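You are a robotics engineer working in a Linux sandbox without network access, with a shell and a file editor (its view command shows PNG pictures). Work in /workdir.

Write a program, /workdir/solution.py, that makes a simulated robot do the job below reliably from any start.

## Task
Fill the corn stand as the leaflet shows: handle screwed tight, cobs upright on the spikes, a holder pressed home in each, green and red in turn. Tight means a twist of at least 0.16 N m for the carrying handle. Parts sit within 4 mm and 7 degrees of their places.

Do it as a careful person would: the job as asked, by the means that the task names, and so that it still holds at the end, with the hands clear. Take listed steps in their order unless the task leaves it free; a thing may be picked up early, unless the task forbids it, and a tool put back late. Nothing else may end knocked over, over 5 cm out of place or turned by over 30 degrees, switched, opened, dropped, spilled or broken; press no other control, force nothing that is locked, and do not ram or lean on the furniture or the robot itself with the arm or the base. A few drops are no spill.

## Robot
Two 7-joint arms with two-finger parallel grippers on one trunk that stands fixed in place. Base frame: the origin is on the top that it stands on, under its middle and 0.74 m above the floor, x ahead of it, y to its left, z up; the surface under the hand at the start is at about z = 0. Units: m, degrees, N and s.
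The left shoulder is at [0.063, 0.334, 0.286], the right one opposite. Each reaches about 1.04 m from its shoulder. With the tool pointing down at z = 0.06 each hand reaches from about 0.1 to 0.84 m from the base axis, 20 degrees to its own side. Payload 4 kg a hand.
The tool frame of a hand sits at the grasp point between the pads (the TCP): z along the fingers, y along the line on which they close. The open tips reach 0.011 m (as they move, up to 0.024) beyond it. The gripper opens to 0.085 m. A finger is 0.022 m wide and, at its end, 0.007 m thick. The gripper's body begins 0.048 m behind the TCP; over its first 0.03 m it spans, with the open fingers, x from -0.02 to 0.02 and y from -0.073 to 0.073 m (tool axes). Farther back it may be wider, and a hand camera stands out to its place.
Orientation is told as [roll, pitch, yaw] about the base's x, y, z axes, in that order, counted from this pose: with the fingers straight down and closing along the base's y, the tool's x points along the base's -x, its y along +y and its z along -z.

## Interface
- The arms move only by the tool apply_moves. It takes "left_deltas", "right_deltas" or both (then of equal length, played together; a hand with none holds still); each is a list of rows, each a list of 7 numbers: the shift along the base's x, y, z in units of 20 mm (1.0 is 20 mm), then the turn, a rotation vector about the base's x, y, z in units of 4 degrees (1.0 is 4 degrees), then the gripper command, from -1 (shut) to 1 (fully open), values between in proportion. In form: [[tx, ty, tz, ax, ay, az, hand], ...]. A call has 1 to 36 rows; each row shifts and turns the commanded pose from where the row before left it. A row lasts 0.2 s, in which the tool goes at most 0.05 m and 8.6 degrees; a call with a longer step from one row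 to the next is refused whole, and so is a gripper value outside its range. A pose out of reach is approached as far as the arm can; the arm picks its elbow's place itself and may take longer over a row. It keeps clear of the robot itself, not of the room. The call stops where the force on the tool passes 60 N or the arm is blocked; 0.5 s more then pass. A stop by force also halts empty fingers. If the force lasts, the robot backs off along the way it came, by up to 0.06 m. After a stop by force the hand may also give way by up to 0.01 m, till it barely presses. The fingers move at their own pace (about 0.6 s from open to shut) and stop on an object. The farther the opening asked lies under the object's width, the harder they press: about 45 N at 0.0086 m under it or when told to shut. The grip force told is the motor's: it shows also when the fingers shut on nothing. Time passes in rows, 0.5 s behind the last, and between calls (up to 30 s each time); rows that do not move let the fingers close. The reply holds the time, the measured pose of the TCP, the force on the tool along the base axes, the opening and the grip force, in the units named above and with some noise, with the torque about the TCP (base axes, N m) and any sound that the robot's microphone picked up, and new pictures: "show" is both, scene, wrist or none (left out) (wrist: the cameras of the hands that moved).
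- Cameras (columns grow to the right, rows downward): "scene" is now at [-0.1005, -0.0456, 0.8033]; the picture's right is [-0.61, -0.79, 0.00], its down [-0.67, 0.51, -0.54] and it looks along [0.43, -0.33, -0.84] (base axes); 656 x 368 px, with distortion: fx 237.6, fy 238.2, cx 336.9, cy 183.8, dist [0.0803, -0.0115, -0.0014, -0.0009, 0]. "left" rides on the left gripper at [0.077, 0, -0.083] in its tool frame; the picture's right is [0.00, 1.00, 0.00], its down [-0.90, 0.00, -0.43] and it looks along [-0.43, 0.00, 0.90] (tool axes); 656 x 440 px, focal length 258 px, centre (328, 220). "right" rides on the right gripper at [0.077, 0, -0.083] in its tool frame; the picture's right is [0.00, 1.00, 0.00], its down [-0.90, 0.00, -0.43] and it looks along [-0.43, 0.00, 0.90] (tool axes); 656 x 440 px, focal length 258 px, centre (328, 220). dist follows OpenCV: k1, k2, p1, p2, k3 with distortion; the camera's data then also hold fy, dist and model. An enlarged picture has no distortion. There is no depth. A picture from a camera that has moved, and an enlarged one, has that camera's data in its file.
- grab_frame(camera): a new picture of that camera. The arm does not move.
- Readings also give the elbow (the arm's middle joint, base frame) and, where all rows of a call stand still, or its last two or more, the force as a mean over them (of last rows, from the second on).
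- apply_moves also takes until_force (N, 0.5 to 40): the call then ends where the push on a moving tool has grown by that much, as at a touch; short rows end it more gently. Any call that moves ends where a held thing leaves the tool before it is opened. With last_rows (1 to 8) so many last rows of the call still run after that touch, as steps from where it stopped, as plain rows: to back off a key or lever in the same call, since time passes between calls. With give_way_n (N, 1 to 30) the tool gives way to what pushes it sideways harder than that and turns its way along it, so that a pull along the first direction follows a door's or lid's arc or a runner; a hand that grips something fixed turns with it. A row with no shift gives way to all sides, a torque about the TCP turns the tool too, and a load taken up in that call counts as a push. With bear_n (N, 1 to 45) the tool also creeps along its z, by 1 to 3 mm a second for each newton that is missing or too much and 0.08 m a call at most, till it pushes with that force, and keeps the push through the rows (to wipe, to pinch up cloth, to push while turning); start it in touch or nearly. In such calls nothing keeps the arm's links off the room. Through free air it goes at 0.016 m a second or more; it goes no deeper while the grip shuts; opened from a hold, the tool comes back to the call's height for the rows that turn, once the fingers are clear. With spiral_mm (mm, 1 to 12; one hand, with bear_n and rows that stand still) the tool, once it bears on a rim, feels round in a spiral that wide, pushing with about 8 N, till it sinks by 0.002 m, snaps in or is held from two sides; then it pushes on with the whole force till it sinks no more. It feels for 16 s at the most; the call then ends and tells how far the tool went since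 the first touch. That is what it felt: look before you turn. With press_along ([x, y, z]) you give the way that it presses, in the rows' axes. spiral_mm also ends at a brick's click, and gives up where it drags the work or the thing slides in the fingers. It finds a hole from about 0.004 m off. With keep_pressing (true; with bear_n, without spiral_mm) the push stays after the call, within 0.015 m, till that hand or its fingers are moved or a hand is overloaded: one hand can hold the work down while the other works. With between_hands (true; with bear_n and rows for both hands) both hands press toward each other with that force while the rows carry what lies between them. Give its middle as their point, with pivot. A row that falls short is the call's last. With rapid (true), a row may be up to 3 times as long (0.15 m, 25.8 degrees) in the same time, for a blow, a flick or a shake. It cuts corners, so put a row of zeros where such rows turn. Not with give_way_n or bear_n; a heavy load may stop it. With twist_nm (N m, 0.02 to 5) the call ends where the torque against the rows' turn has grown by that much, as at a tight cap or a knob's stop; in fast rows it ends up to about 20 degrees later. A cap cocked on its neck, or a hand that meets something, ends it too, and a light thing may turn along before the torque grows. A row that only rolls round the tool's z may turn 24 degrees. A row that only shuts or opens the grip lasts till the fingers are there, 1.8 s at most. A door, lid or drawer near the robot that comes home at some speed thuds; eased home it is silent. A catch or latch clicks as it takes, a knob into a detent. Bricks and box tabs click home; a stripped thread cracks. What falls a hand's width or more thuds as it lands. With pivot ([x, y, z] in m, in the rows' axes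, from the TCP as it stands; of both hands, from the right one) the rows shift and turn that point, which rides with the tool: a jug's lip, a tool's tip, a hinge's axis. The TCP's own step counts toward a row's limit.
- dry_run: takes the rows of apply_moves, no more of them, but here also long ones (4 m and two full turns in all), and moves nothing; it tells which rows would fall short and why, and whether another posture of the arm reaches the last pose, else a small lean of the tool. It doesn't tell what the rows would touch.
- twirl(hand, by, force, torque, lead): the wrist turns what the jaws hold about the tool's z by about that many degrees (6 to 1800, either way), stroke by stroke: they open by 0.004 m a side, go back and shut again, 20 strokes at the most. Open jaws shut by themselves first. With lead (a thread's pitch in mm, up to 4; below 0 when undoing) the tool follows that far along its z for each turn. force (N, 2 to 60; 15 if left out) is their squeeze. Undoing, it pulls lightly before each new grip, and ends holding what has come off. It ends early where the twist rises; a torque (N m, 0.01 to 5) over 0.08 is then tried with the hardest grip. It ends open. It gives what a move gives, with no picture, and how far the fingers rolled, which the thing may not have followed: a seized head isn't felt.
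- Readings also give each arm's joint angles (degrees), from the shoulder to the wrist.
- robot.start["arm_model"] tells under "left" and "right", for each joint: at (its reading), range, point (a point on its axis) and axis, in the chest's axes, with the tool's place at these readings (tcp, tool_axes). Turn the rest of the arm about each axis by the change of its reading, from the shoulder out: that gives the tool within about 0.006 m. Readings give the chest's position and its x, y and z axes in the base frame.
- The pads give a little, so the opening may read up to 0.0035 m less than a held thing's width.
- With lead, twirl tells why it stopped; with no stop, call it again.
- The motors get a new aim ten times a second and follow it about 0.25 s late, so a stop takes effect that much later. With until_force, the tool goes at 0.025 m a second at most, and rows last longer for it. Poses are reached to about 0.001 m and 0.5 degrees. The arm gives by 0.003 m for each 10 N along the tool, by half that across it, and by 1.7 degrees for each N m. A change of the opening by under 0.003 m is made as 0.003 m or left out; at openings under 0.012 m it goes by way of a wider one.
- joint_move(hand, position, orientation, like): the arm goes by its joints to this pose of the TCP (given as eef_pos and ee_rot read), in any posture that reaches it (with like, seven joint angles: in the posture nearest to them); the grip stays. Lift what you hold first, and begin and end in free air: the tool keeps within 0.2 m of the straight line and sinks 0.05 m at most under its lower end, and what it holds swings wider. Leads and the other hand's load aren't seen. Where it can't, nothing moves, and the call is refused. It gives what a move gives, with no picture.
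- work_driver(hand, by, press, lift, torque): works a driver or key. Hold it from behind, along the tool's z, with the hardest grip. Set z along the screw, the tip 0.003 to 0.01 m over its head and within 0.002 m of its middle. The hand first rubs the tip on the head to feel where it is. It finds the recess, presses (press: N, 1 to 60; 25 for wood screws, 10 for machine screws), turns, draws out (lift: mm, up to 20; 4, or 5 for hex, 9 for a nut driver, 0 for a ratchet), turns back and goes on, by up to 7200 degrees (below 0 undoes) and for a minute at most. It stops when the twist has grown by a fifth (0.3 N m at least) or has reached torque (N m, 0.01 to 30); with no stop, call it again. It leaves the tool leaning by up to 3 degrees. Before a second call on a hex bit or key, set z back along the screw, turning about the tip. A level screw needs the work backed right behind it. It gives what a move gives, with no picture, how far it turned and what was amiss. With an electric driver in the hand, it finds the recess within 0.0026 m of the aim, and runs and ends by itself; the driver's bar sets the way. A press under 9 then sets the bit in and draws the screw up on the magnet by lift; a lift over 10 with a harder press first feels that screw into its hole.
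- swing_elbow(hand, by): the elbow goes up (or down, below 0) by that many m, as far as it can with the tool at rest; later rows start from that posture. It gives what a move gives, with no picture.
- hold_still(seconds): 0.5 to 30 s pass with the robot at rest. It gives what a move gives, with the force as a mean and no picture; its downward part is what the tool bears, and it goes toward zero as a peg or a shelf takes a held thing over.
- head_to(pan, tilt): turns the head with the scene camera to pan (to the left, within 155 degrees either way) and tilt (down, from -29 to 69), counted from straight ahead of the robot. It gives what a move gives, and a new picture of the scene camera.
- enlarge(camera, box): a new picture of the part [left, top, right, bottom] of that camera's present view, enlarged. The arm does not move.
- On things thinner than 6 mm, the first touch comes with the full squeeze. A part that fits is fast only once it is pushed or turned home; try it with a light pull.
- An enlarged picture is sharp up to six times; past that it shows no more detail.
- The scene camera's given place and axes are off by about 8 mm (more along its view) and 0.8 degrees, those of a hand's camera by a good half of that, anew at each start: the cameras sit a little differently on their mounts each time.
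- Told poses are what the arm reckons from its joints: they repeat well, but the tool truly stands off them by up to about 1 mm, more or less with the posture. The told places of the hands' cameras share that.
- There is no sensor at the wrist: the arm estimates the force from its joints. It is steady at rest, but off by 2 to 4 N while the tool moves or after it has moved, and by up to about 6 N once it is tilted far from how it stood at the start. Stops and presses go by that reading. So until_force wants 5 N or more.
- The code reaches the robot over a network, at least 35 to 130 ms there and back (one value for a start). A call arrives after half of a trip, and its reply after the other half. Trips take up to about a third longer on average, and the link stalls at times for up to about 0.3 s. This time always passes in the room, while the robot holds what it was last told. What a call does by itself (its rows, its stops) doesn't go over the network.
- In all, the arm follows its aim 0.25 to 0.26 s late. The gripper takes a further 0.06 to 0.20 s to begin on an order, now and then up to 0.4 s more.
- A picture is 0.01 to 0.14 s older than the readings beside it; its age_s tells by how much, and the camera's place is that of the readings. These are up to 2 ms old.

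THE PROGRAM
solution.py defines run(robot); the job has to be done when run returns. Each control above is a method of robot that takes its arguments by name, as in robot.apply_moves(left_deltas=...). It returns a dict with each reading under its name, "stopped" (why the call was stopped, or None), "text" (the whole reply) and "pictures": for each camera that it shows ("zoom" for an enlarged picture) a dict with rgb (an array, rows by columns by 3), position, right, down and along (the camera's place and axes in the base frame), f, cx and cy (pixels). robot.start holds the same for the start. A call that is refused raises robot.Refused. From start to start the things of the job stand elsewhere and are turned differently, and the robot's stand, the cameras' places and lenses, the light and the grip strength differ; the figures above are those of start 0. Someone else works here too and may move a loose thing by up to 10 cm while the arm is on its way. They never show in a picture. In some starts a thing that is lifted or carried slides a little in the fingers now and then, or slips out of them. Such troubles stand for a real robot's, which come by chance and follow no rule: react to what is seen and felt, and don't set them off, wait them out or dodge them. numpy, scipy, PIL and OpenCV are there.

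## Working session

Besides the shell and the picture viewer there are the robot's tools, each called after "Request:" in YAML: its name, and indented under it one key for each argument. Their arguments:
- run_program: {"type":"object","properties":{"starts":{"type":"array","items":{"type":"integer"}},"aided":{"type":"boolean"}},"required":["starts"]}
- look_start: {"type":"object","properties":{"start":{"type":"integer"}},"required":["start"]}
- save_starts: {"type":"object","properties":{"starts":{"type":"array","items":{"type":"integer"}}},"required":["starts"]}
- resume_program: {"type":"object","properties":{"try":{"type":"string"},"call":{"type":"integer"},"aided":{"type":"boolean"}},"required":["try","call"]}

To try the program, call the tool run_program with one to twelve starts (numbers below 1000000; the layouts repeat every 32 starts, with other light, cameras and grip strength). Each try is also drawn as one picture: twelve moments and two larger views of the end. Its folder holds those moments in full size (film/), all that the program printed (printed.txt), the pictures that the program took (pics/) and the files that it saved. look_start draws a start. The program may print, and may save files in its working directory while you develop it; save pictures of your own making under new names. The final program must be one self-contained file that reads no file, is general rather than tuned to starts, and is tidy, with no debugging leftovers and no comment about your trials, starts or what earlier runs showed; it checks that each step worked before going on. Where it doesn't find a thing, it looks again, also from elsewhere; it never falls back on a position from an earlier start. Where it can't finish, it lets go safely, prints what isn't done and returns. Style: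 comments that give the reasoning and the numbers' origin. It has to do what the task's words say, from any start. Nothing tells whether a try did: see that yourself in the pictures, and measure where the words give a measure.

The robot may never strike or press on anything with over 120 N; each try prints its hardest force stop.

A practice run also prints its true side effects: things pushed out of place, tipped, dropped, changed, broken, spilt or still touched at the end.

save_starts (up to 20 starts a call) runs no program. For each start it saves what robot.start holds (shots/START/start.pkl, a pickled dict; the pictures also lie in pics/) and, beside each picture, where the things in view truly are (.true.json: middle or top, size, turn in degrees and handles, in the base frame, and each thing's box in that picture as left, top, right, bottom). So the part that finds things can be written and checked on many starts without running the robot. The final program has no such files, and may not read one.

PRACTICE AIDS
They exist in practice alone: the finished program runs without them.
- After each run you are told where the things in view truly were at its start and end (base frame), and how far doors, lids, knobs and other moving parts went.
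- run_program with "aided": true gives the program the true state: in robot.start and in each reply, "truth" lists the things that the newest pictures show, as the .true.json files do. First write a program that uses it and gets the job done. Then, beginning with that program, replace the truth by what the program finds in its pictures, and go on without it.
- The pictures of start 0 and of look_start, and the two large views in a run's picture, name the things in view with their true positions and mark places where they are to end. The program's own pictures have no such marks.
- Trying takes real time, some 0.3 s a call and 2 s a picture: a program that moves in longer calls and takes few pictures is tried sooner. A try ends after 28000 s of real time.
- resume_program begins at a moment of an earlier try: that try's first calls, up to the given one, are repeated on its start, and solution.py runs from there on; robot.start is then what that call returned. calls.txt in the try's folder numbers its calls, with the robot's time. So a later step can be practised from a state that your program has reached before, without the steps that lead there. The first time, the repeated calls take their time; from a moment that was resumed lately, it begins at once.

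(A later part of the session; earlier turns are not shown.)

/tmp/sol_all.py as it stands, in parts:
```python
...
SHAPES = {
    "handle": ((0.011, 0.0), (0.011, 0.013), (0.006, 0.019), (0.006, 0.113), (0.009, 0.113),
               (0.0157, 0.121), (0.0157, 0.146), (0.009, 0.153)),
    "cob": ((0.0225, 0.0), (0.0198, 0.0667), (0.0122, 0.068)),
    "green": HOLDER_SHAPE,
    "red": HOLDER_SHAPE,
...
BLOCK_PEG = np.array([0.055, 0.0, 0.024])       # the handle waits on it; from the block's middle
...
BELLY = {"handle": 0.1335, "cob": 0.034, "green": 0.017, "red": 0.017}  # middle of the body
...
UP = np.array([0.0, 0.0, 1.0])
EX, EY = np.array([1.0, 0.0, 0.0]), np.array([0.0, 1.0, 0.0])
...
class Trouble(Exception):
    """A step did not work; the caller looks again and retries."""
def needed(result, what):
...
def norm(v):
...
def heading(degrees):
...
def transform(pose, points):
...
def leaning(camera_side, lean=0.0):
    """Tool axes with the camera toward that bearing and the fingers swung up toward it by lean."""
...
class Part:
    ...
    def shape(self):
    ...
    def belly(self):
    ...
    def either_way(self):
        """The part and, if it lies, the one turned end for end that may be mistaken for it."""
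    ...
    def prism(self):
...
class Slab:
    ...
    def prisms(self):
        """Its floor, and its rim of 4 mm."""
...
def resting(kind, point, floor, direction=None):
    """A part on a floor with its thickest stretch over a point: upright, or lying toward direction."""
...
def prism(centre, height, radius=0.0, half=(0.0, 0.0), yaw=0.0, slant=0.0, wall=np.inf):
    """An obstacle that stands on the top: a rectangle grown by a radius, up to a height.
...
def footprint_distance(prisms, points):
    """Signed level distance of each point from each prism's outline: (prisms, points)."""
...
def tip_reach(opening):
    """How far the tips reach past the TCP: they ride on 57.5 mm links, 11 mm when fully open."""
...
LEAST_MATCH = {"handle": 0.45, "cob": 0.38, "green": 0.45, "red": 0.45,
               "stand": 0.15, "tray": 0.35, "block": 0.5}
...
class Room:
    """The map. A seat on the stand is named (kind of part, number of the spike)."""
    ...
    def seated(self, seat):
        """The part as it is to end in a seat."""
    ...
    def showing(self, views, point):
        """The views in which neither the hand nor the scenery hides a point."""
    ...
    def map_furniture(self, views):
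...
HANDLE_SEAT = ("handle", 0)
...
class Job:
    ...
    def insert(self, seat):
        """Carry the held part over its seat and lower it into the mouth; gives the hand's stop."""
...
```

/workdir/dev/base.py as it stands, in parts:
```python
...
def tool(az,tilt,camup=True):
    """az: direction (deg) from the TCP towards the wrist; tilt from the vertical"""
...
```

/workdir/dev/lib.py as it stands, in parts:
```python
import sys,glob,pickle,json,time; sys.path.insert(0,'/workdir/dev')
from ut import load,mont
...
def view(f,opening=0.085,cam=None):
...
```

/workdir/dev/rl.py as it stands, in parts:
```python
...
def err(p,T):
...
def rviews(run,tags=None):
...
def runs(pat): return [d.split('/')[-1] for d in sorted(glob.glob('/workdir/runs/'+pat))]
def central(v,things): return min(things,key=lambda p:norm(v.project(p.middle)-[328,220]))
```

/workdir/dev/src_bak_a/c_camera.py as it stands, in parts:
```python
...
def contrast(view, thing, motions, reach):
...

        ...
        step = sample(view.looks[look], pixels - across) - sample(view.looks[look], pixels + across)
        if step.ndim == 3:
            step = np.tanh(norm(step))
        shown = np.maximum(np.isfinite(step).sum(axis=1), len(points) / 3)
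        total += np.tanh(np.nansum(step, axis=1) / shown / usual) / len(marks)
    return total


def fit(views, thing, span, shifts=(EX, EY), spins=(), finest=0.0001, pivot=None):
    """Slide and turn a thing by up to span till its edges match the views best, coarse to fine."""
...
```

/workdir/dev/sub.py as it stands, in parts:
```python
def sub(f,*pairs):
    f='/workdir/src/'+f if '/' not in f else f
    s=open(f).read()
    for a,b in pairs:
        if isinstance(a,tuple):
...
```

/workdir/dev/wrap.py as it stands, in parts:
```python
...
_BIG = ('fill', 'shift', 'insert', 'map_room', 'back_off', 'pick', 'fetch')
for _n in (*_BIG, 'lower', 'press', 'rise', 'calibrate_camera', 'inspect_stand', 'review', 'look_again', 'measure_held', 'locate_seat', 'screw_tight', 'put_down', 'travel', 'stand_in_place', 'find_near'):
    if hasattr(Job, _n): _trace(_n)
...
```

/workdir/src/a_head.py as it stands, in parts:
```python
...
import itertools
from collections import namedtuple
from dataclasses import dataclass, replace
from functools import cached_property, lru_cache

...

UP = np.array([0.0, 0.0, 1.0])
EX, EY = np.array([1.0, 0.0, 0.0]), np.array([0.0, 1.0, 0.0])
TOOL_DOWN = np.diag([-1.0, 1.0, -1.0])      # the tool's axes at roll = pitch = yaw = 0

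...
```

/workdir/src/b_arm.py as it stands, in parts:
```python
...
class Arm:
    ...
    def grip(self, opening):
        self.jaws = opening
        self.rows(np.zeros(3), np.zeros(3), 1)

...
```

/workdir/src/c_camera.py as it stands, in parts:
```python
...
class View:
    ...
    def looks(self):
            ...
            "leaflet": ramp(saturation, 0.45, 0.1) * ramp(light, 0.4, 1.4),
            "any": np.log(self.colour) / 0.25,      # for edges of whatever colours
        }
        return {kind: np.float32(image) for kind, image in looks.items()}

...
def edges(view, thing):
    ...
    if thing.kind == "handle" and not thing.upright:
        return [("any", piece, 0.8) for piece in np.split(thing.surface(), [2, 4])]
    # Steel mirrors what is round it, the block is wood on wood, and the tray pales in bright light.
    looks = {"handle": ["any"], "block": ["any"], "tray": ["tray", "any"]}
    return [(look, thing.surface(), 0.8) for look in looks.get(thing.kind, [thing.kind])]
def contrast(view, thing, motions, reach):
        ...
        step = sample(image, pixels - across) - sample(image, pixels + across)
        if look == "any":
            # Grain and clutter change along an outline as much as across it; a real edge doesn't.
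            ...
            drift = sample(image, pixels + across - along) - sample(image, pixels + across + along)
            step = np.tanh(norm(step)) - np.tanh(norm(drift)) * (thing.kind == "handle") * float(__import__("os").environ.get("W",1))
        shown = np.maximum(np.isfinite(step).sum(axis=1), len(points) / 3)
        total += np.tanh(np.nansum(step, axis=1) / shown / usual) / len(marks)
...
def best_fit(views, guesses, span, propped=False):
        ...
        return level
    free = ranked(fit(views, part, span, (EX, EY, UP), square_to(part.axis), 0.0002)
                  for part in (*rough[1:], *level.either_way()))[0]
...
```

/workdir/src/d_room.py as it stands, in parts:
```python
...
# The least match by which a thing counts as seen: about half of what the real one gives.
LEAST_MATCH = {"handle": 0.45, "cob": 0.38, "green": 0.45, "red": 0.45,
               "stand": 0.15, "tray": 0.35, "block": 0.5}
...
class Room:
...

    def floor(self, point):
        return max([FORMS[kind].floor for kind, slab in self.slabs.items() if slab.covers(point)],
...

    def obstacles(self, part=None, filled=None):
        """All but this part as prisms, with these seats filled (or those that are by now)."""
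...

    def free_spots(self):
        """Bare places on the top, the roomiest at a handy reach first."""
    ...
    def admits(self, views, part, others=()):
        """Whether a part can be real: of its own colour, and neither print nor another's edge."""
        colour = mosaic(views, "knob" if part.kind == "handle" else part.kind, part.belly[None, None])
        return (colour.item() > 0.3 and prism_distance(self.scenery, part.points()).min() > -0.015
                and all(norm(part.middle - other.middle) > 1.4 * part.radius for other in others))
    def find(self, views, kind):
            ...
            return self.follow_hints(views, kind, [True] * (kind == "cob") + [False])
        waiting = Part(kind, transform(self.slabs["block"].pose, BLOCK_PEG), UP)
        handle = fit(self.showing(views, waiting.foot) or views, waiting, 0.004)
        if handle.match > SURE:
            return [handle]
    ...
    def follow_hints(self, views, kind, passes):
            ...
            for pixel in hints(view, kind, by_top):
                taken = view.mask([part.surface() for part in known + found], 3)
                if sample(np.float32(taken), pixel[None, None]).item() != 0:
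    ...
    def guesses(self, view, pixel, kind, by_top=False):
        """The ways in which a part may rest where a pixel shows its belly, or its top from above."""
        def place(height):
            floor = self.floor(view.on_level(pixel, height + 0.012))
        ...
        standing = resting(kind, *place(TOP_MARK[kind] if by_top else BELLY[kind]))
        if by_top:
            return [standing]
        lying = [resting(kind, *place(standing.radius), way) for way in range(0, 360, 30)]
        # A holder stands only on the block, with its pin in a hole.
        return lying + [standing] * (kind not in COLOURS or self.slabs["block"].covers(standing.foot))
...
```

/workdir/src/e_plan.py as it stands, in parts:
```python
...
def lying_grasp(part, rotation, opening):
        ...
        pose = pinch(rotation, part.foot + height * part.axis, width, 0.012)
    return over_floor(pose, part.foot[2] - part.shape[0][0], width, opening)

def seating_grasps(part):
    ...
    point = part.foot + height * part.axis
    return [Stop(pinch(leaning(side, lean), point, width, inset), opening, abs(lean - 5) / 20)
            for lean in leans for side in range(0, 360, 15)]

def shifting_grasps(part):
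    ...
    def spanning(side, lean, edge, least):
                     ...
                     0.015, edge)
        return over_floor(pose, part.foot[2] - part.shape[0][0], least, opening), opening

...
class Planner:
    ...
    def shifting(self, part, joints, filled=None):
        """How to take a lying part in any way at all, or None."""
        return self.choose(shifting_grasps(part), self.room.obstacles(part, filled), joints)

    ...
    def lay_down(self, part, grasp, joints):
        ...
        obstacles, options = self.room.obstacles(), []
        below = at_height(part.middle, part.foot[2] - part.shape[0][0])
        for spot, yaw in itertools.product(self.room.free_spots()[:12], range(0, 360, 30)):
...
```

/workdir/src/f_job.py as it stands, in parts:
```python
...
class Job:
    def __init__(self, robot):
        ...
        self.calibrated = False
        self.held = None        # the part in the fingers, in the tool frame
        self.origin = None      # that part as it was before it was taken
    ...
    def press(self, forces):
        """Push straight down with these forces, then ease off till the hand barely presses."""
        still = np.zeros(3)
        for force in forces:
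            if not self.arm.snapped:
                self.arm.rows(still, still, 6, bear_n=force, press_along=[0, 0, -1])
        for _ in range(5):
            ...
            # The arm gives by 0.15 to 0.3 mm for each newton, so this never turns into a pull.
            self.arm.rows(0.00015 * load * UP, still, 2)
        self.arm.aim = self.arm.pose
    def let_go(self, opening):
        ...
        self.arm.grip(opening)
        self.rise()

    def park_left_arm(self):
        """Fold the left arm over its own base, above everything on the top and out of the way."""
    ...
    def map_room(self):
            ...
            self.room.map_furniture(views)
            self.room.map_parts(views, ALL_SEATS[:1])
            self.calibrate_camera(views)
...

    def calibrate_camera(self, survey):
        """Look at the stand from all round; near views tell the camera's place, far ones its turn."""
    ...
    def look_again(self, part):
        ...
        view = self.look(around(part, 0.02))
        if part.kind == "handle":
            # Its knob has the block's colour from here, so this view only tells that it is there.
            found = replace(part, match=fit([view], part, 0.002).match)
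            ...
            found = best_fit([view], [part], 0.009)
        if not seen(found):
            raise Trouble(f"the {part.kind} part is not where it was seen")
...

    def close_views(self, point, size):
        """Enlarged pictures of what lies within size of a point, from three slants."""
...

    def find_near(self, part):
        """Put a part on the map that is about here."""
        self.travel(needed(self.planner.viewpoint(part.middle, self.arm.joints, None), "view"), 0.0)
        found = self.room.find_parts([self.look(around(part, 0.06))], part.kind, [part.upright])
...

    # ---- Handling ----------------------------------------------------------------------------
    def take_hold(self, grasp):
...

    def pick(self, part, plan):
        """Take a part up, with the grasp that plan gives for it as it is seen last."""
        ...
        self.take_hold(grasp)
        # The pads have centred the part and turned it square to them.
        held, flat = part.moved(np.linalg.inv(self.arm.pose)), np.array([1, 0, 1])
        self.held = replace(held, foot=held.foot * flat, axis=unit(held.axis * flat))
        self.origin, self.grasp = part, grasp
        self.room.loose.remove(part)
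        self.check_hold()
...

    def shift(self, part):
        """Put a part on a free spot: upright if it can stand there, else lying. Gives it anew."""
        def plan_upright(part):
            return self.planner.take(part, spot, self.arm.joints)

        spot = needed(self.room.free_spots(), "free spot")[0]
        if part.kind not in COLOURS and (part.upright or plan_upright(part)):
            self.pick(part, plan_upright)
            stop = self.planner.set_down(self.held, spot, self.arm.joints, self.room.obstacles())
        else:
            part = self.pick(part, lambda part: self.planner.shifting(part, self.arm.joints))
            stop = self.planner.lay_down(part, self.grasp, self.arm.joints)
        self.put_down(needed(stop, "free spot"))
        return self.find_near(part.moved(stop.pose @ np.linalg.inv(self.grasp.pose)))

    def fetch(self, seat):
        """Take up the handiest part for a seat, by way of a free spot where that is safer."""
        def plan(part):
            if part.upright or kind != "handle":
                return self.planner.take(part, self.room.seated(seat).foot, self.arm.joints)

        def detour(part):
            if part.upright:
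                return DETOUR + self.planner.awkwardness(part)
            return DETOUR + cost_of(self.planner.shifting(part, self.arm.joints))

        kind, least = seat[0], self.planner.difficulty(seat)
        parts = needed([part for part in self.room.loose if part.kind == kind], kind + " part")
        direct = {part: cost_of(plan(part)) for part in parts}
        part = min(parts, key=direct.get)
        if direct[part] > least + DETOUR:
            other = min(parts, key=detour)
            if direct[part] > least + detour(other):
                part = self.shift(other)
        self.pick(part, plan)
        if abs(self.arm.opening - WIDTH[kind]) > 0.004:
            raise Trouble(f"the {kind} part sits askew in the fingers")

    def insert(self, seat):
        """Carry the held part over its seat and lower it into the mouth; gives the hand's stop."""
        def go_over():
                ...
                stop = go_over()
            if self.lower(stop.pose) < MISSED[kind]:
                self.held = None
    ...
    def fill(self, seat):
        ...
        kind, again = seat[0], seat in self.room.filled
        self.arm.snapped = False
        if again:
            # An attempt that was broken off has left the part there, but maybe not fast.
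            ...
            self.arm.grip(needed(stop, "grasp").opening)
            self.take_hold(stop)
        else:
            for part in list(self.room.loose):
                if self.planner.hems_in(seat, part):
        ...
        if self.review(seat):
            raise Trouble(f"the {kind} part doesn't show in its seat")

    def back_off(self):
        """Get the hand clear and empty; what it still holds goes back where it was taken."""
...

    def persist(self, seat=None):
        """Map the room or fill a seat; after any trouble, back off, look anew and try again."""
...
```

```bash
cd /workdir/dev && cat > /tmp/e.py <<'E'
import sys; sys.path.insert(0,'/workdir/dev')
from sub import sub
sub('c_camera.py',(''' * (thing.kind == "handle")''',''))
E
python /tmp/e.py
cat > t_h2.py <<'E'
from t_dr import *
def one(r):
    A=list(rviews(r,['survey','calibrate_camera'])); n=next(i for i,v in enumerate(A) if v.tag!='survey'); V=A[:n]
    R0=next(rviews(r,['inspect_stand'])).room; R=Room(R0.shoulder); LEAST_MATCH.update(block=.2,tray=.2); R.map_furniture(V); o=r[9:]
    for k in ('tray','block'): s=R.slabs[k]; o+=' %s %.0f m%.2f'%(k,norm(s.middle-R0.slabs[k].middle)*1000,s.match)
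    w=Part('handle',transform(R.slabs['block'].pose,BLOCK_PEG),UP); h=fit(R.showing(V,w.foot),w,.004); T=sum((v.truth for v in V),[])
    o+=' peg %.2f e%.1f'%(h.match,norm(err(h,T)[:2])*1000)
    if r[:3]=='031': W=groups(r)[0]; o+=' absent %.2f'%fit(R.showing(W,w.foot),w,.004).match
    for v in itertools.islice(rviews(r,['look_again','measure_held','inspect_stand']),9):
        P=[p for p in v.room.loose if p.kind=='handle']
        if v.tag=='look_again' and P and central(v,v.room.loose) is P[0]: o+=' la %.2f'%fit([v],P[0],.002).match
        if v.tag=='measure_held' and v.part.kind=='handle':
            p=v.part; f=fit([v],p,.009,shifts=[p.axis],spins=[v.tool[:3,1]],pivot=transform(v.tool,(tip_reach(v.opening)-.015)*UP)); o+=' held %.2f e%.1f'%(f.match,norm(err(f,v.truth))*1000)
        if v.tag=='inspect_stand' and len(v.room.filled)<2: s=v.room.seated(HANDLE_SEAT); f=fit([v],s,.006); o+=' seat%d %.2f/%.1f'%(len(v.room.filled),f.match,norm(f.foot-s.foot)*1000)
    return o
for o in Pool(2).imap(one,runs('020_*')+runs('031_*')): print(o)
E
W=0.5 python t_h2.py
```

```text
64 tray 1 m0.58 block 0 m0.70 peg 0.65 e0.4 seat0 0.22/9.0 la 0.72 held 0.64 e1.4 seat1 0.78/0.5
65 tray 0 m0.72 block 0 m0.71 peg 0.70 e0.9 seat0 0.28/9.5 la 0.71 held 0.50 e1.8 seat1 0.77/0.4
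66 tray 0 m0.74 block 0 m0.67 peg 0.69 e1.1 seat0 0.22/7.4 la 0.74 held 0.53 e0.7 seat1 0.76/0.2
67 tray 0 m0.68 block 0 m0.72 peg 0.69 e2.6 seat0 0.25/8.8 la 0.69 held 0.57 e2.8 seat1 0.78/0.8
68 tray 1 m0.72 block 0 m0.68 peg 0.68 e0.0 seat0 0.21/10.4 la 0.66 held 0.63 e0.8 seat1 0.77/0.1 seat1 0.77/2.4
69 tray 0 m0.72 block 0 m0.71 peg 0.70 e0.7 seat0 0.26/6.6 la 0.73 held 0.55 e3.2 seat1 0.78/0.4
70 tray 0 m0.70 block 1 m0.71 peg 0.68 e1.4 seat0 0.23/9.2 la 0.68 held 0.56 e1.9 seat1 0.77/1.1 seat1 0.78/0.5
71 tray 0 m0.73 block 0 m0.71 peg 0.67 e1.3 seat0 0.30/7.3 la 0.69 held 0.57 e3.1 seat0 0.30/5.1 held 0.58 e2.1 seat0 0.29/4.1 held 0.55 e4.0 seat1 0.28/4.2 seat0 0.26/9.3
72 tray 1 m0.74 block 0 m0.68 peg 0.71 e0.5 seat0 0.24/5.4 la 0.68 held 0.62 e1.8 seat1 0.78/0.6
1008 tray 0 m0.74 block 0 m0.69 peg 0.58 e1.3 absent 0.28 seat0 0.24/8.2 la 0.69
1011 tray 0 m0.76 block 0 m0.70 peg 0.68 e0.7 absent 0.31 seat0 0.25/6.9 la 0.70
1017 tray 0 m0.72 block 0 m0.68 peg 0.69 e1.9 absent 0.29 seat0 0.26/9.8 la 0.74
1022 tray 0 m0.73 block 0 m0.69 peg 0.70 e0.7 absent 0.33 seat0 0.24/5.4 la 0.73
1023 tray 0 m0.73 block 0 m0.69 peg 0.70 e0.8 absent 0.34 seat0 0.22/9.6 la 0.72
1029 tray 1 m0.67 block 0 m0.71 peg 0.70 e0.2 absent 0.23 seat0 0.27/8.3 la 0.75
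1054 tray 1 m0.73 block 0 m0.69 peg 0.64 e1.3 absent 0.28 seat0 0.24/7.1 la 0.70
1068 tray 0 m0.75 block 0 m0.71 peg 0.67 e0.4 absent 0.31 seat0 0.21/7.0 la 0.73
```

```bash
cd /workdir/dev && cat > t_h3.py <<'E'
from t_dr import *
for r in runs('020_*'):
    v=next(rviews(r,['measure_held'])); p=v.part; o=r[9:]+' prior %s'%(err(p,v.truth)*1000).round(1)
    for w in ('0','0.5'):
        os.environ['W']=w
        f=fit([v],p,.009,shifts=[p.axis],spins=[v.tool[:3,1]],pivot=transform(v.tool,(tip_reach(v.opening)-.015)*UP)); o+=' | %.2f dfoot %s'%(f.match,((f.foot-p.foot)*1000).round(1))
    print(o)
E
python t_h3.py
```

```text
64 prior [-0.6 -0.2  0.3] | 0.76 dfoot [0.7 0.1 0.4] | 0.64 dfoot [1.3 0.2 1.1]
65 prior [-1.3  0.1  0.3] | 0.67 dfoot [0.  0.6 0.9] | 0.50 dfoot [0.  0.6 0.9]
66 prior [-0.8 -0.  -0.7] | 0.67 dfoot [1.  1.8 1. ] | 0.53 dfoot [0.8 1.5 0.8]
67 prior [-0.3  2.4 -0.5] | 0.71 dfoot [-0.  -1.5  2.3] | 0.57 dfoot [-0.  -0.9  2.4]
68 prior [-0.4  0.3 -0.7] | 0.75 dfoot [0.  0.  0.6] | 0.63 dfoot [-0.6  0.5  0.8]
69 prior [ 1.  -0.5  0.4] | 0.71 dfoot [ 1.1 -1.   1.7] | 0.55 dfoot [ 3.2 -2.6  1.1]
70 prior [0.6 1.4 0.1] | 0.71 dfoot [-0.   0.2  0.6] | 0.56 dfoot [-0.   0.4  0.8]
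71 prior [-0.   1.1 -0.4] | 0.73 dfoot [0.  0.6 3. ] | 0.57 dfoot [0.  0.7 3.2]
72 prior [-0.4  0.6 -0.3] | 0.75 dfoot [-0.3  0.2  1.9] | 0.62 dfoot [-0.4  0.4  1.9]
```

```bash
cd /workdir/dev && cat > /tmp/e.py <<'E'
import sys; sys.path.insert(0,'/workdir/dev')
from sub import sub
sub('c_camera.py',
(('''        if look == "any":''','''        shown = np.maximum(np.isfinite'''),'''        if step.ndim == 3:
            step = np.tanh(norm(step))
        if look == "clean":
            # Grain and clutter change along an outline as much as across it; a real edge doesn't.
            along = across[:, ::-1] * [-1.0, 1.0]
            drift = sample(image, pixels + across - along) - sample(image, pixels + across + along)
            step -= np.tanh(norm(drift)) / 2
'''),
('''            "any": np.log(self.colour) / 0.25,      # for edges of whatever colours
        }
''','''        }
        # For edges of whatever colours; where clutter could pass for them, they have to be clean.
        looks["any"] = looks["clean"] = np.log(self.colour) / 0.25
'''),
('''        return [("any", piece, 0.8) for piece in''','''        # Collar, shaft and knob count alike: the long shaft alone tells neither height nor slope.
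        return [("clean", piece, 0.8) for piece in'''),
('''{"handle": ["any"], "block"''','''{"handle": ["clean"], "block"'''),
('''    free = ranked(fit(views, part, span, (EX''','''    free = ranked(fit(views, part, 0.8 * span, (EX'''))
sub('d_room.py',
('''{"handle": 0.45,''','''{"handle": 0.42,'''),
(('''    def floor(self''','''    def obstacles'''),'''    def waiting_handle(self):
        return Part("handle", transform(self.slabs["block"].pose, BLOCK_PEG), UP)

    def locate(self, view, pixel, height):
        """The point that a pixel shows if it is so high over the floor there, and that floor."""
        floors = [slab.prisms()[0] for slab in self.slabs.values()]
        floors += [self.seated(seat).prism() for seat in self.filled
                   if seat[0] == "cob" and height < BELLY["red"]]   # a holder may lie on a cob
        floor = max([piece[-1] for piece in floors
                     if footprint_distance(piece, view.on_level(pixel, piece[-1] + height)) < 0],
                    default=0.0)
        return view.on_level(pixel, floor + height), floor

'''),
('''        waiting = Part(kind, transform(self.slabs["block"].pose, BLOCK_PEG), UP)
''','''        waiting = self.waiting_handle()
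'''),
('''        if handle.match > SURE:''','''        if seen(handle):'''),
('''        colour = mosaic(views, "knob" if part.kind == "handle" else part.kind, part.belly[None, None])
        return (colour.item() > 0.3 and prism_distance''','''        if part.kind == "handle" and mosaic(views, "knob", part.belly[None, None]) < 0.2:
            return False
        return (prism_distance'''),
('''for part in known + found], 3)''','''for part in known + found if part.kind == kind], 3)'''),
(('''        def place(height):''','''        if by_top:
            return [standing]'''),'''        standing = resting(kind, *self.locate(view, pixel, (TOP_MARK if by_top else BELLY)[kind]))
'''),
('''        lying = [resting(kind, *place(standing.radius), way) for way in range(0, 360, 30)]
''','''        place = self.locate(view, pixel, standing.radius)
        lying = [resting(kind, *place, way) for way in range(0, 360, 30)]
'''))
sub('e_plan.py',
('''part.foot[2] - part.shape[0][0], width, opening)''','''part.lowest, width, opening)'''),
('''part.foot[2] - part.shape[0][0], least, opening)''','''part.lowest, least, opening)'''),
('''part.foot[2] - part.shape[0][0])''','''part.lowest)'''),
('''    return [Stop(pinch(leaning(side, lean), point, width, inset), opening, abs(lean - 5) / 20)
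''','''    # One that is propped up aslant is best taken so that it leans along the pads.
    return [Stop(pinch(leaning(side, lean), point, width, inset), opening,
                 abs(lean - 5) / 20 + 10 * abs(heading(side + 90) @ part.axis))
'''))
sub('f_job.py',
(('''            self.room.map_parts(views, ALL_SEATS[:1])''','''    def calibrate_camera'''),'''            self.room.loose = [self.room.waiting_handle()]      # it stands high enough to be hit
            self.calibrate_camera(views)
        self.room.map_furniture(views)
        self.inspect_stand()
        self.room.loose = []
        for kind in SHAPES:
            self.map_parts(views, kind)

    def map_parts(self, views, kind):
        """Map as many loose parts of a kind as there are empty seats for them."""
        count = sum(seat[0] == kind and seat not in self.room.filled for seat in ALL_SEATS)
        candidates = self.room.find(views, kind)[:count + 3] if count else []
        while count and candidates:
            part = candidates.pop(0)
            if part.match < SURE or kind == "handle" and not part.upright:
                part = self.examine(part)
            if seen(part) and self.room.admits(views, part, self.room.loose):
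                self.room.loose.append(part)
                count -= 1

'''),
(('''        if part.kind == "handle":
            # Its knob has''','''        if not seen(found):'''),'''        if part.kind == "handle" and part.upright:
            # Its knob has the block's colour from here, so this view only tells that it is there.
            found = replace(part, match=fit([view], part, 0.002).match)
        else:
            found = best_fit([view], [part] if part.examined else part.either_way(), 0.009)
        if found.match > FAINT and not part.examined and (found.match < SURE or self.planner.failures > 1):
            found = self.examine(part)
'''),
(('''    def close_views''','''    def find_near'''),'''    def examine(self, part):
        """Measure a doubtful part in enlarged pictures from three sides; it may be propped up."""
        views = []
        for way in (0, 120, 240):
            # With the camera on the part's side, the fingers hide none of it.
            stop = self.planner.viewpoint(part.middle - 0.09 * heading(way), self.arm.joints, None,
                                          range(way - 120, way + 121, 30))
            if stop:
                self.travel(stop, 0.0)
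                views.append(self.look(around(part, 0.03)))
        views = self.room.showing(views, part.middle)
        if len(views) < 2:
            return replace(part, examined=True)
        guesses = [part]
        if part.kind != "handle":
            guesses += self.room.guesses(views[0], views[0].project(part.belly), part.kind)
        return replace(best_fit(views, guesses, 0.012, propped=True), examined=True)

'''),
(('''        self.travel(needed(self.planner.viewpoint(part.middle, self.arm.joints, None), "view"), 0.0)''','''    # ---- Handling'''),'''        found = self.examine(part)
        if not seen(found):
            raise Trouble(f"the {part.kind} part is not where it was put down")
        self.room.loose.append(found)

'''),
)
E
python /tmp/e.py; grep -h -A3 "put_down" ../runs/020_*/log.txt | grep "put_down\|find_near" | sed 's/  */ /g' | cut -c1-200 | head -14; cat x_*loose*.py 2>/dev/null | head -40; ls x_*
```

```text
 108 put_down Stop([ 247.4 -792.6 27.7] z[-0.48 -0.14 -0.87] cam17 op29 c0.3) -> None
 111 PIC 43 find_near
 111 find_near green([ 219.7 -800.9 10.8] [ 0.951 0.286 -0.122] m0.78) -> green([ 219.4 -800.3 10.8] [ 0.953 0.278 -0.122] m0.75)
 769 put_down Stop([ 210.7 -794.8 27.2] z[ 0. 0. -1.] cam-43 op29 c0.3) -> None
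 771 PIC 295 find_near
 771 find_near red([ 224.5 -807.5 10.8] [-0.731 0.671 -0.122] m0.82) -> red([ 223.2 -806.7 10.8] [-0.738 0.663 -0.122] m0.78)
 922 put_down Stop([ 210.7 -794.8 27.2] z[ 0. 0. -1.] cam-44 op29 c0.3) -> None
 924 PIC 367 find_near
 924 find_near red([ 224.3 -807.8 10.8] [-0.716 0.687 -0.122] m0.82) -> red([ 224. -807.6 10.8] [-0.727 0.675 -0.122] m0.78)
 1079 put_down Stop([ 88.7 -820.5 28.4] z[ 0.49 0.07 -0.87] cam-172 op29 c0.3) -> None
 1082 PIC 440 find_near
 1082 find_near red([ 75.2 -822.4 10.8] [ 0.982 0.142 -0.122] m0.82) -> red([ 76.2 -822.6 10.8] [ 0.98 0.154 -0.122] m0.76)
 1233 put_down Stop([ 262.7 -792.1 30.4] z[-0.46 -0.25 -0.85] cam6 op29 c0.3) -> None
 1236 PIC 510 find_near
x_drop.py
x_jm.py
x_pull.py
x_res.py
x_stud.py
```

```bash
cd /workdir/dev && cat x_pull.py; cat ../runs/030_start*/printed.txt | cut -c1-200 | head -50
```

```text
import os
def _run(robot):
    J=Job(robot); A=J.arm; z3=np.zeros(3); k=int(os.getcwd().split('start')[-1])//32
    t=[t for t in robot.start['truth'] if 'holder' in t['name'] and t['tilt']<20][0]; c=np.array(t['centre'])
    def tr():
        r=robot.grab_frame(camera='right'); t=[t for t in r['truth'] if 'holder' in t['name']]; h=[t for t in r['truth'] if 'handle' in t['name']]
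        t=min(t,key=lambda t:norm(np.array(t['centre'])-A.pose[:3,3])); hc=np.array(h[0]['centre']) if h else np.array([.37,-.81,0])
        return ((t['centre']-c)*1000).round(),t['tilt'],t['yaw']-130,round(bearing(hc-t['centre'])-bearing(np.array([.37,-.81,0])-c)),hc
    def play(rows,**k):
        A.reading=robot.apply_moves(right_deltas=[[*(np.array(s)/20.),*(np.array(w)/4.),g] for s,w,g in rows],**k)
        if A.reading['stopped']: print('   ',A.reading['stopped'][:80]); A.grip(.04)
        A.aim=A.pose
    A.jaws=.04; O=-.05
    g=make_pose(leaning(-120),at_height(c,.0585)); A.line(shifted(g,.2*UP)); t=tr()
    S=[(z3,z3,-1)]
    for i in range(14):
        A.line(make_pose(leaning(-120-60*(i%2)*(k==1)),g[:3,3]+t[0]/1000),.01)
        b=[(UP-at_height(t[0],0)/4,-UP*t[3]/4,-1)]*4
        W=[(z3,UP*12*s,-1) for s in (1,-1,-1,1)*2] if k==2 else S*8
        play(S*2+b+W+[(-UP*2,z3,-1)]+[(z3,z3,O)]*2); t=tr(); print(*t)
        if t[1]>30: break
    A.line(shifted(g,.2*UP)); robot.grab_frame(camera='right')
[-4. -8.  1.] 3 36.0 30 [ 0.398 -0.773  0.101]
[-1.  0.  2.] 2 34.0 32 [ 0.385 -0.758  0.101]
[2. 1. 5.] 3 35.0 -1 [ 0.37 -0.81  0.  ]
[-1.  0.  8.] 2 34.0 31 [ 0.386 -0.76   0.101]
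[ 1.  1. 10.] 5 17.0 24 [ 0.384 -0.769  0.101]
[ -4. -15.   1.] 97 9.0 30 [ 0.382 -0.776  0.101]
t 43 cpu 0 pics 8
[-4. -8.  1.] 3 36.0 36 [ 0.395 -0.761  0.101]
Traceback (most recent call last):
  File "solution.py", line 1778, in g
    else: r = f(*a, **kw)
              ~^^^^^^^^^^
Refused: row 3 steps farther than a row can; nothing moved
t 16 cpu 0 pics 2
[-5. -8.  0.] 3 36.0 31 [ 0.381 -0.768  0.101]
[-3. -1.  2.] 1 4.0 11 [ 0.38  -0.796  0.101]
[-6. -7.  4.] 2 -5.0 -2 [ 0.368 -0.825  0.101]
[-2. -3.  8.] 1 25.0 26 [ 0.391 -0.773  0.101]
[-3. -1. 11.] 4 15.0 21 [ 0.378 -0.776  0.101]
[-101.  -72.  -23.] 97 -14.0 55 [ 0.383 -0.774  0.101]
t 43 cpu 0 pics 8
```

```bash
cd /workdir/dev && cat > /tmp/e.py <<'E'
import sys; sys.path.insert(0,'/workdir/dev')
from sub import sub
sub('f_job.py',
('''            # With the camera on the part's side, the fingers hide none of it.
''','''            # To the picture's left and right, neither its edge nor the fingers cut the part off.
'''),
('''range(way - 120, way + 121, 30))''','''way + np.array([-120, -90, -60, 60, 90, 120]))'''),
(('''    def find_near''','''    # ---- Handling'''),''),
(('''    def pick(self''','''        # The pads have centred'''),'''    def seize(self, part, plan):
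        """Grip a part as plan says for it; gives the part as it was seen last, and the grasp."""
        grasp = needed(plan(part), "grasp")
        for _ in range(3):
            self.arm.grip(grasp.opening)
            self.travel(grasp)
            part = self.look_again(part)
            grasp = needed(plan(part), "grasp")
            if self.is_over(grasp):
                break
        self.take_hold(grasp)
        return part, grasp

    def pick(self, part, plan):
        part, self.grasp = self.seize(part, plan)
'''),
('''        self.origin, self.grasp = part, grasp
''','''        self.origin = part
'''),
('''        self.rise()
        return part
''','''        self.rise()
'''),
(('''    def shift(self''','''        if abs(self.arm.opening - WIDTH[kind])'''),'''    def shift(self, part):
        """Put a part on a free spot: upright if it can stand there, else lying."""
        def plan_upright(part):
            return self.planner.take(part, spot, self.arm.joints)

        spot = needed(self.room.free_spots(), "free spot")[0]
        if part.kind not in COLOURS and plan_upright(part):
            self.pick(part, plan_upright)
            self.carry_over(spot)
            self.measure_held()
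            self.put_down(self.carry_over(spot))
            self.room.loose.append(resting(part.kind, spot, 0.0))
        else:
            self.pick(part, lambda part: self.planner.shifting(part, self.arm.joints))
            stop = needed(self.planner.lay_down(self.origin, self.grasp, self.arm.joints), "free spot")
            self.put_down(stop)
            laid = self.origin.moved(stop.pose @ np.linalg.inv(self.grasp.pose))
            self.room.loose.append(resting(part.kind, laid.belly, 0.0, bearing(laid.axis)))

    def fetch(self, seat):
        """Take up the handiest part for a seat, by way of a free spot where that is safer."""
        def plan(part):
            if part.upright or kind != "handle":
                return self.planner.take(part, self.room.seated(seat).foot, self.arm.joints)

        def detour(part):
            return DETOUR + cost_of(self.planner.shifting(part, self.arm.joints))

        kind, least = seat[0], self.planner.difficulty(seat)
        for shifts in range(4):
            parts = needed([part for part in self.room.loose if part.kind == kind], kind + " part")
            direct = {part: cost_of(plan(part)) for part in parts}
            part = min(parts, key=direct.get)
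            if direct[part] <= least + DETOUR or shifts and direct[part] < np.inf or shifts == 3:
                break
            other = min(parts, key=detour)
            if detour(other) == np.inf:     # all are hemmed in, so a neighbour has to go
                other = min(needed(self.room.neighbours(parts), "grasp"), key=detour)
            elif direct[part] <= least + detour(other):
                break
            self.shift(other)
        self.pick(part, plan)
        self.check_width(kind)

    def check_width(self, kind):
'''),
(('''    def insert(self''','''            if self.lower(stop.pose) < MISSED'''),'''    def carry_over(self, foot):
        """Bring the held part upright over a place; gives the hand's stop for setting it there."""
        stop = self.planner.set_down(self.held, foot, self.arm.joints, self.room.obstacles())
        self.travel(needed(stop, "way to set the part down"))
        return stop

    def insert(self, seat):
        """Carry the held part over its seat and lower it into the mouth; gives the hand's stop."""
        def go_over():
            return self.carry_over(self.room.seated(seat).foot)

        kind = seat[0]
        for attempt in range(3):
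            stop = go_over()
            if attempt or not self.stand_in_place():
                self.inspect_stand()
                stop = go_over()
            # A cob that was taken from above finds its spike without this, from 5 mm off.
            if attempt or kind != "cob" or not self.origin.upright:
                self.measure_held()
                stop = go_over()
'''),
('''            self.take_hold(stop)
        else:''','''            self.take_hold(stop)
            self.check_width(kind)
        else:'''),
('''    def back_off(self):''','''    def free_holders(self):
        """Work loose the holders that are stuck in the block, which a plain lift would take along.

        Each little lift draws the pin out by 2 or 3 mm, till the holder falls over.
        """
        def plan(part):
            # The block may shift under the holder, so the fingers open wide.
            grasps = [grasp._replace(opening=0.04) for grasp in seating_grasps(part)]
            return part.upright and self.planner.choose(grasps, self.room.obstacles(part),
                                                        self.arm.joints)

        for part in list(filter(self.room.is_stuck, self.room.loose)):
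            home = part.foot
            for _ in range(10):
                part, grasp = self.seize(part, plan)
                self.arm.line(shifted(self.arm.aim, at_height(home - part.foot, 0.004)), 0.001)
                self.arm.rows(STILL, STILL, 8)
                self.let_go(grasp.opening)

    def back_off(self):'''),
('''        still = np.zeros(3)
''',''),
('rows(still, still, 6','rows(STILL, STILL, 6'),('load * UP, still, 2','load * UP, STILL, 2'),
(('''    def persist(self''',None),'''    def persist(self, step, *seats):
        """Do a step; after any trouble, back off, look anew from other places and try again."""
        for self.planner.failures in range(8):
            try:
                if self.planner.failures:
                    self.back_off()
                    if self.calibrated:
                        self.review(*seats)
                if self.planner.failures or not self.calibrated:
                    self.map_room()
                return step(*seats)
            except (Trouble, self.robot.Refused) as trouble:
                print("Trouble:", trouble)
        raise Trouble("a step has failed eight times")

    def work(self):
        self.park_left_arm()
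        self.persist(self.fill, HANDLE_SEAT)
        self.persist(self.free_holders)     # now, since one that falls among cobs is out of reach
        for seats in (COB_SEATS, HOLDER_SEATS):
            for seat in self.planner.order(seats):
                self.persist(self.fill, seat)
        # A holder that shows in its place vouches for the cob under it.
        for seat in self.review(HANDLE_SEAT, *HOLDER_SEATS):
            self.persist(self.fill, seat)

    def give_up(self):
        """End with the hand empty and clear; a part that can't go back is set down where it is."""
        with suppress(Trouble, self.robot.Refused):
            self.back_off()
        with suppress(Trouble, self.robot.Refused):
            if self.held:
                self.lower(shifted(self.arm.aim, -self.held.moved(self.arm.aim).lowest * UP))
                self.let_go(min(self.arm.opening + 0.01, FULLY_OPEN))


def run(robot):
    job = Job(robot)
    try:
        job.work()
        print("Done: the handle is tight, and all cobs and holders show in their places.")
    except (Trouble, robot.Refused) as trouble:
        job.give_up()
        missing = [kind if kind == "handle" else f"{kind} part on spike {spike + 1}"
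                   for kind, spike in ALL_SEATS if (kind, spike) not in job.fast]
        print(f"Stopped, as {trouble}. Not done:", ", ".join(missing) or "the last check")
'''),
('''            raise Trouble(f"the {kind} part doesn't show in its seat")
''','''            raise Trouble(f"the {kind} part doesn't show in its seat")
        self.fast.add(seat)
'''),
('''        self.arm.snapped = False
''','''        self.fast.discard(seat)
        self.arm.snapped = False
'''),
('''        self.held = None        # the part''','''        self.fast = set()       # the seats whose parts were made fast and then seen there
        self.held = None        # the part'''))
sub('a_head.py',('from collections import namedtuple\n','from collections import namedtuple\nfrom contextlib import suppress\n'),
('UP = np.array([0.0, 0.0, 1.0])\nEX, EY = np.array([1.0, 0.0, 0.0]), np.array([0.0, 1.0, 0.0])\n','EX, EY, UP = np.eye(3)\nSTILL = np.zeros(3)\n'))
sub('b_arm.py',('self.rows(np.zeros(3), np.zeros(3), 1)','self.rows(STILL, STILL, 1)'))
sub('d_room.py',('''    def free_spots(self):''','''    def neighbours(self, parts):
        """The other loose parts that are within a hand's half width of these."""
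        return [other for other in self.loose if other not in parts
                and any(norm(other.belly - part.belly) < 0.08 for part in parts)]

    def free_spots(self):'''))
sub('e_plan.py',('''        """How to take a lying part in any way at all, or None."""
        return self.choose(shifting_grasps(part), self''','''        """How to take a part in any way at all, or None. A holder can't be stood elsewhere."""
        if part.upright and part.kind in COLOURS:
            return None
        grasps = seating_grasps(part) if part.upright else shifting_grasps(part)
        return self.choose(grasps, self'''))
sub('/workdir/dev/wrap.py',("'find_near')","'examine', 'seize', 'free_holders')"))
E
python /tmp/e.py; cd ..; ./mk.sh
```

```text
(no output)
```

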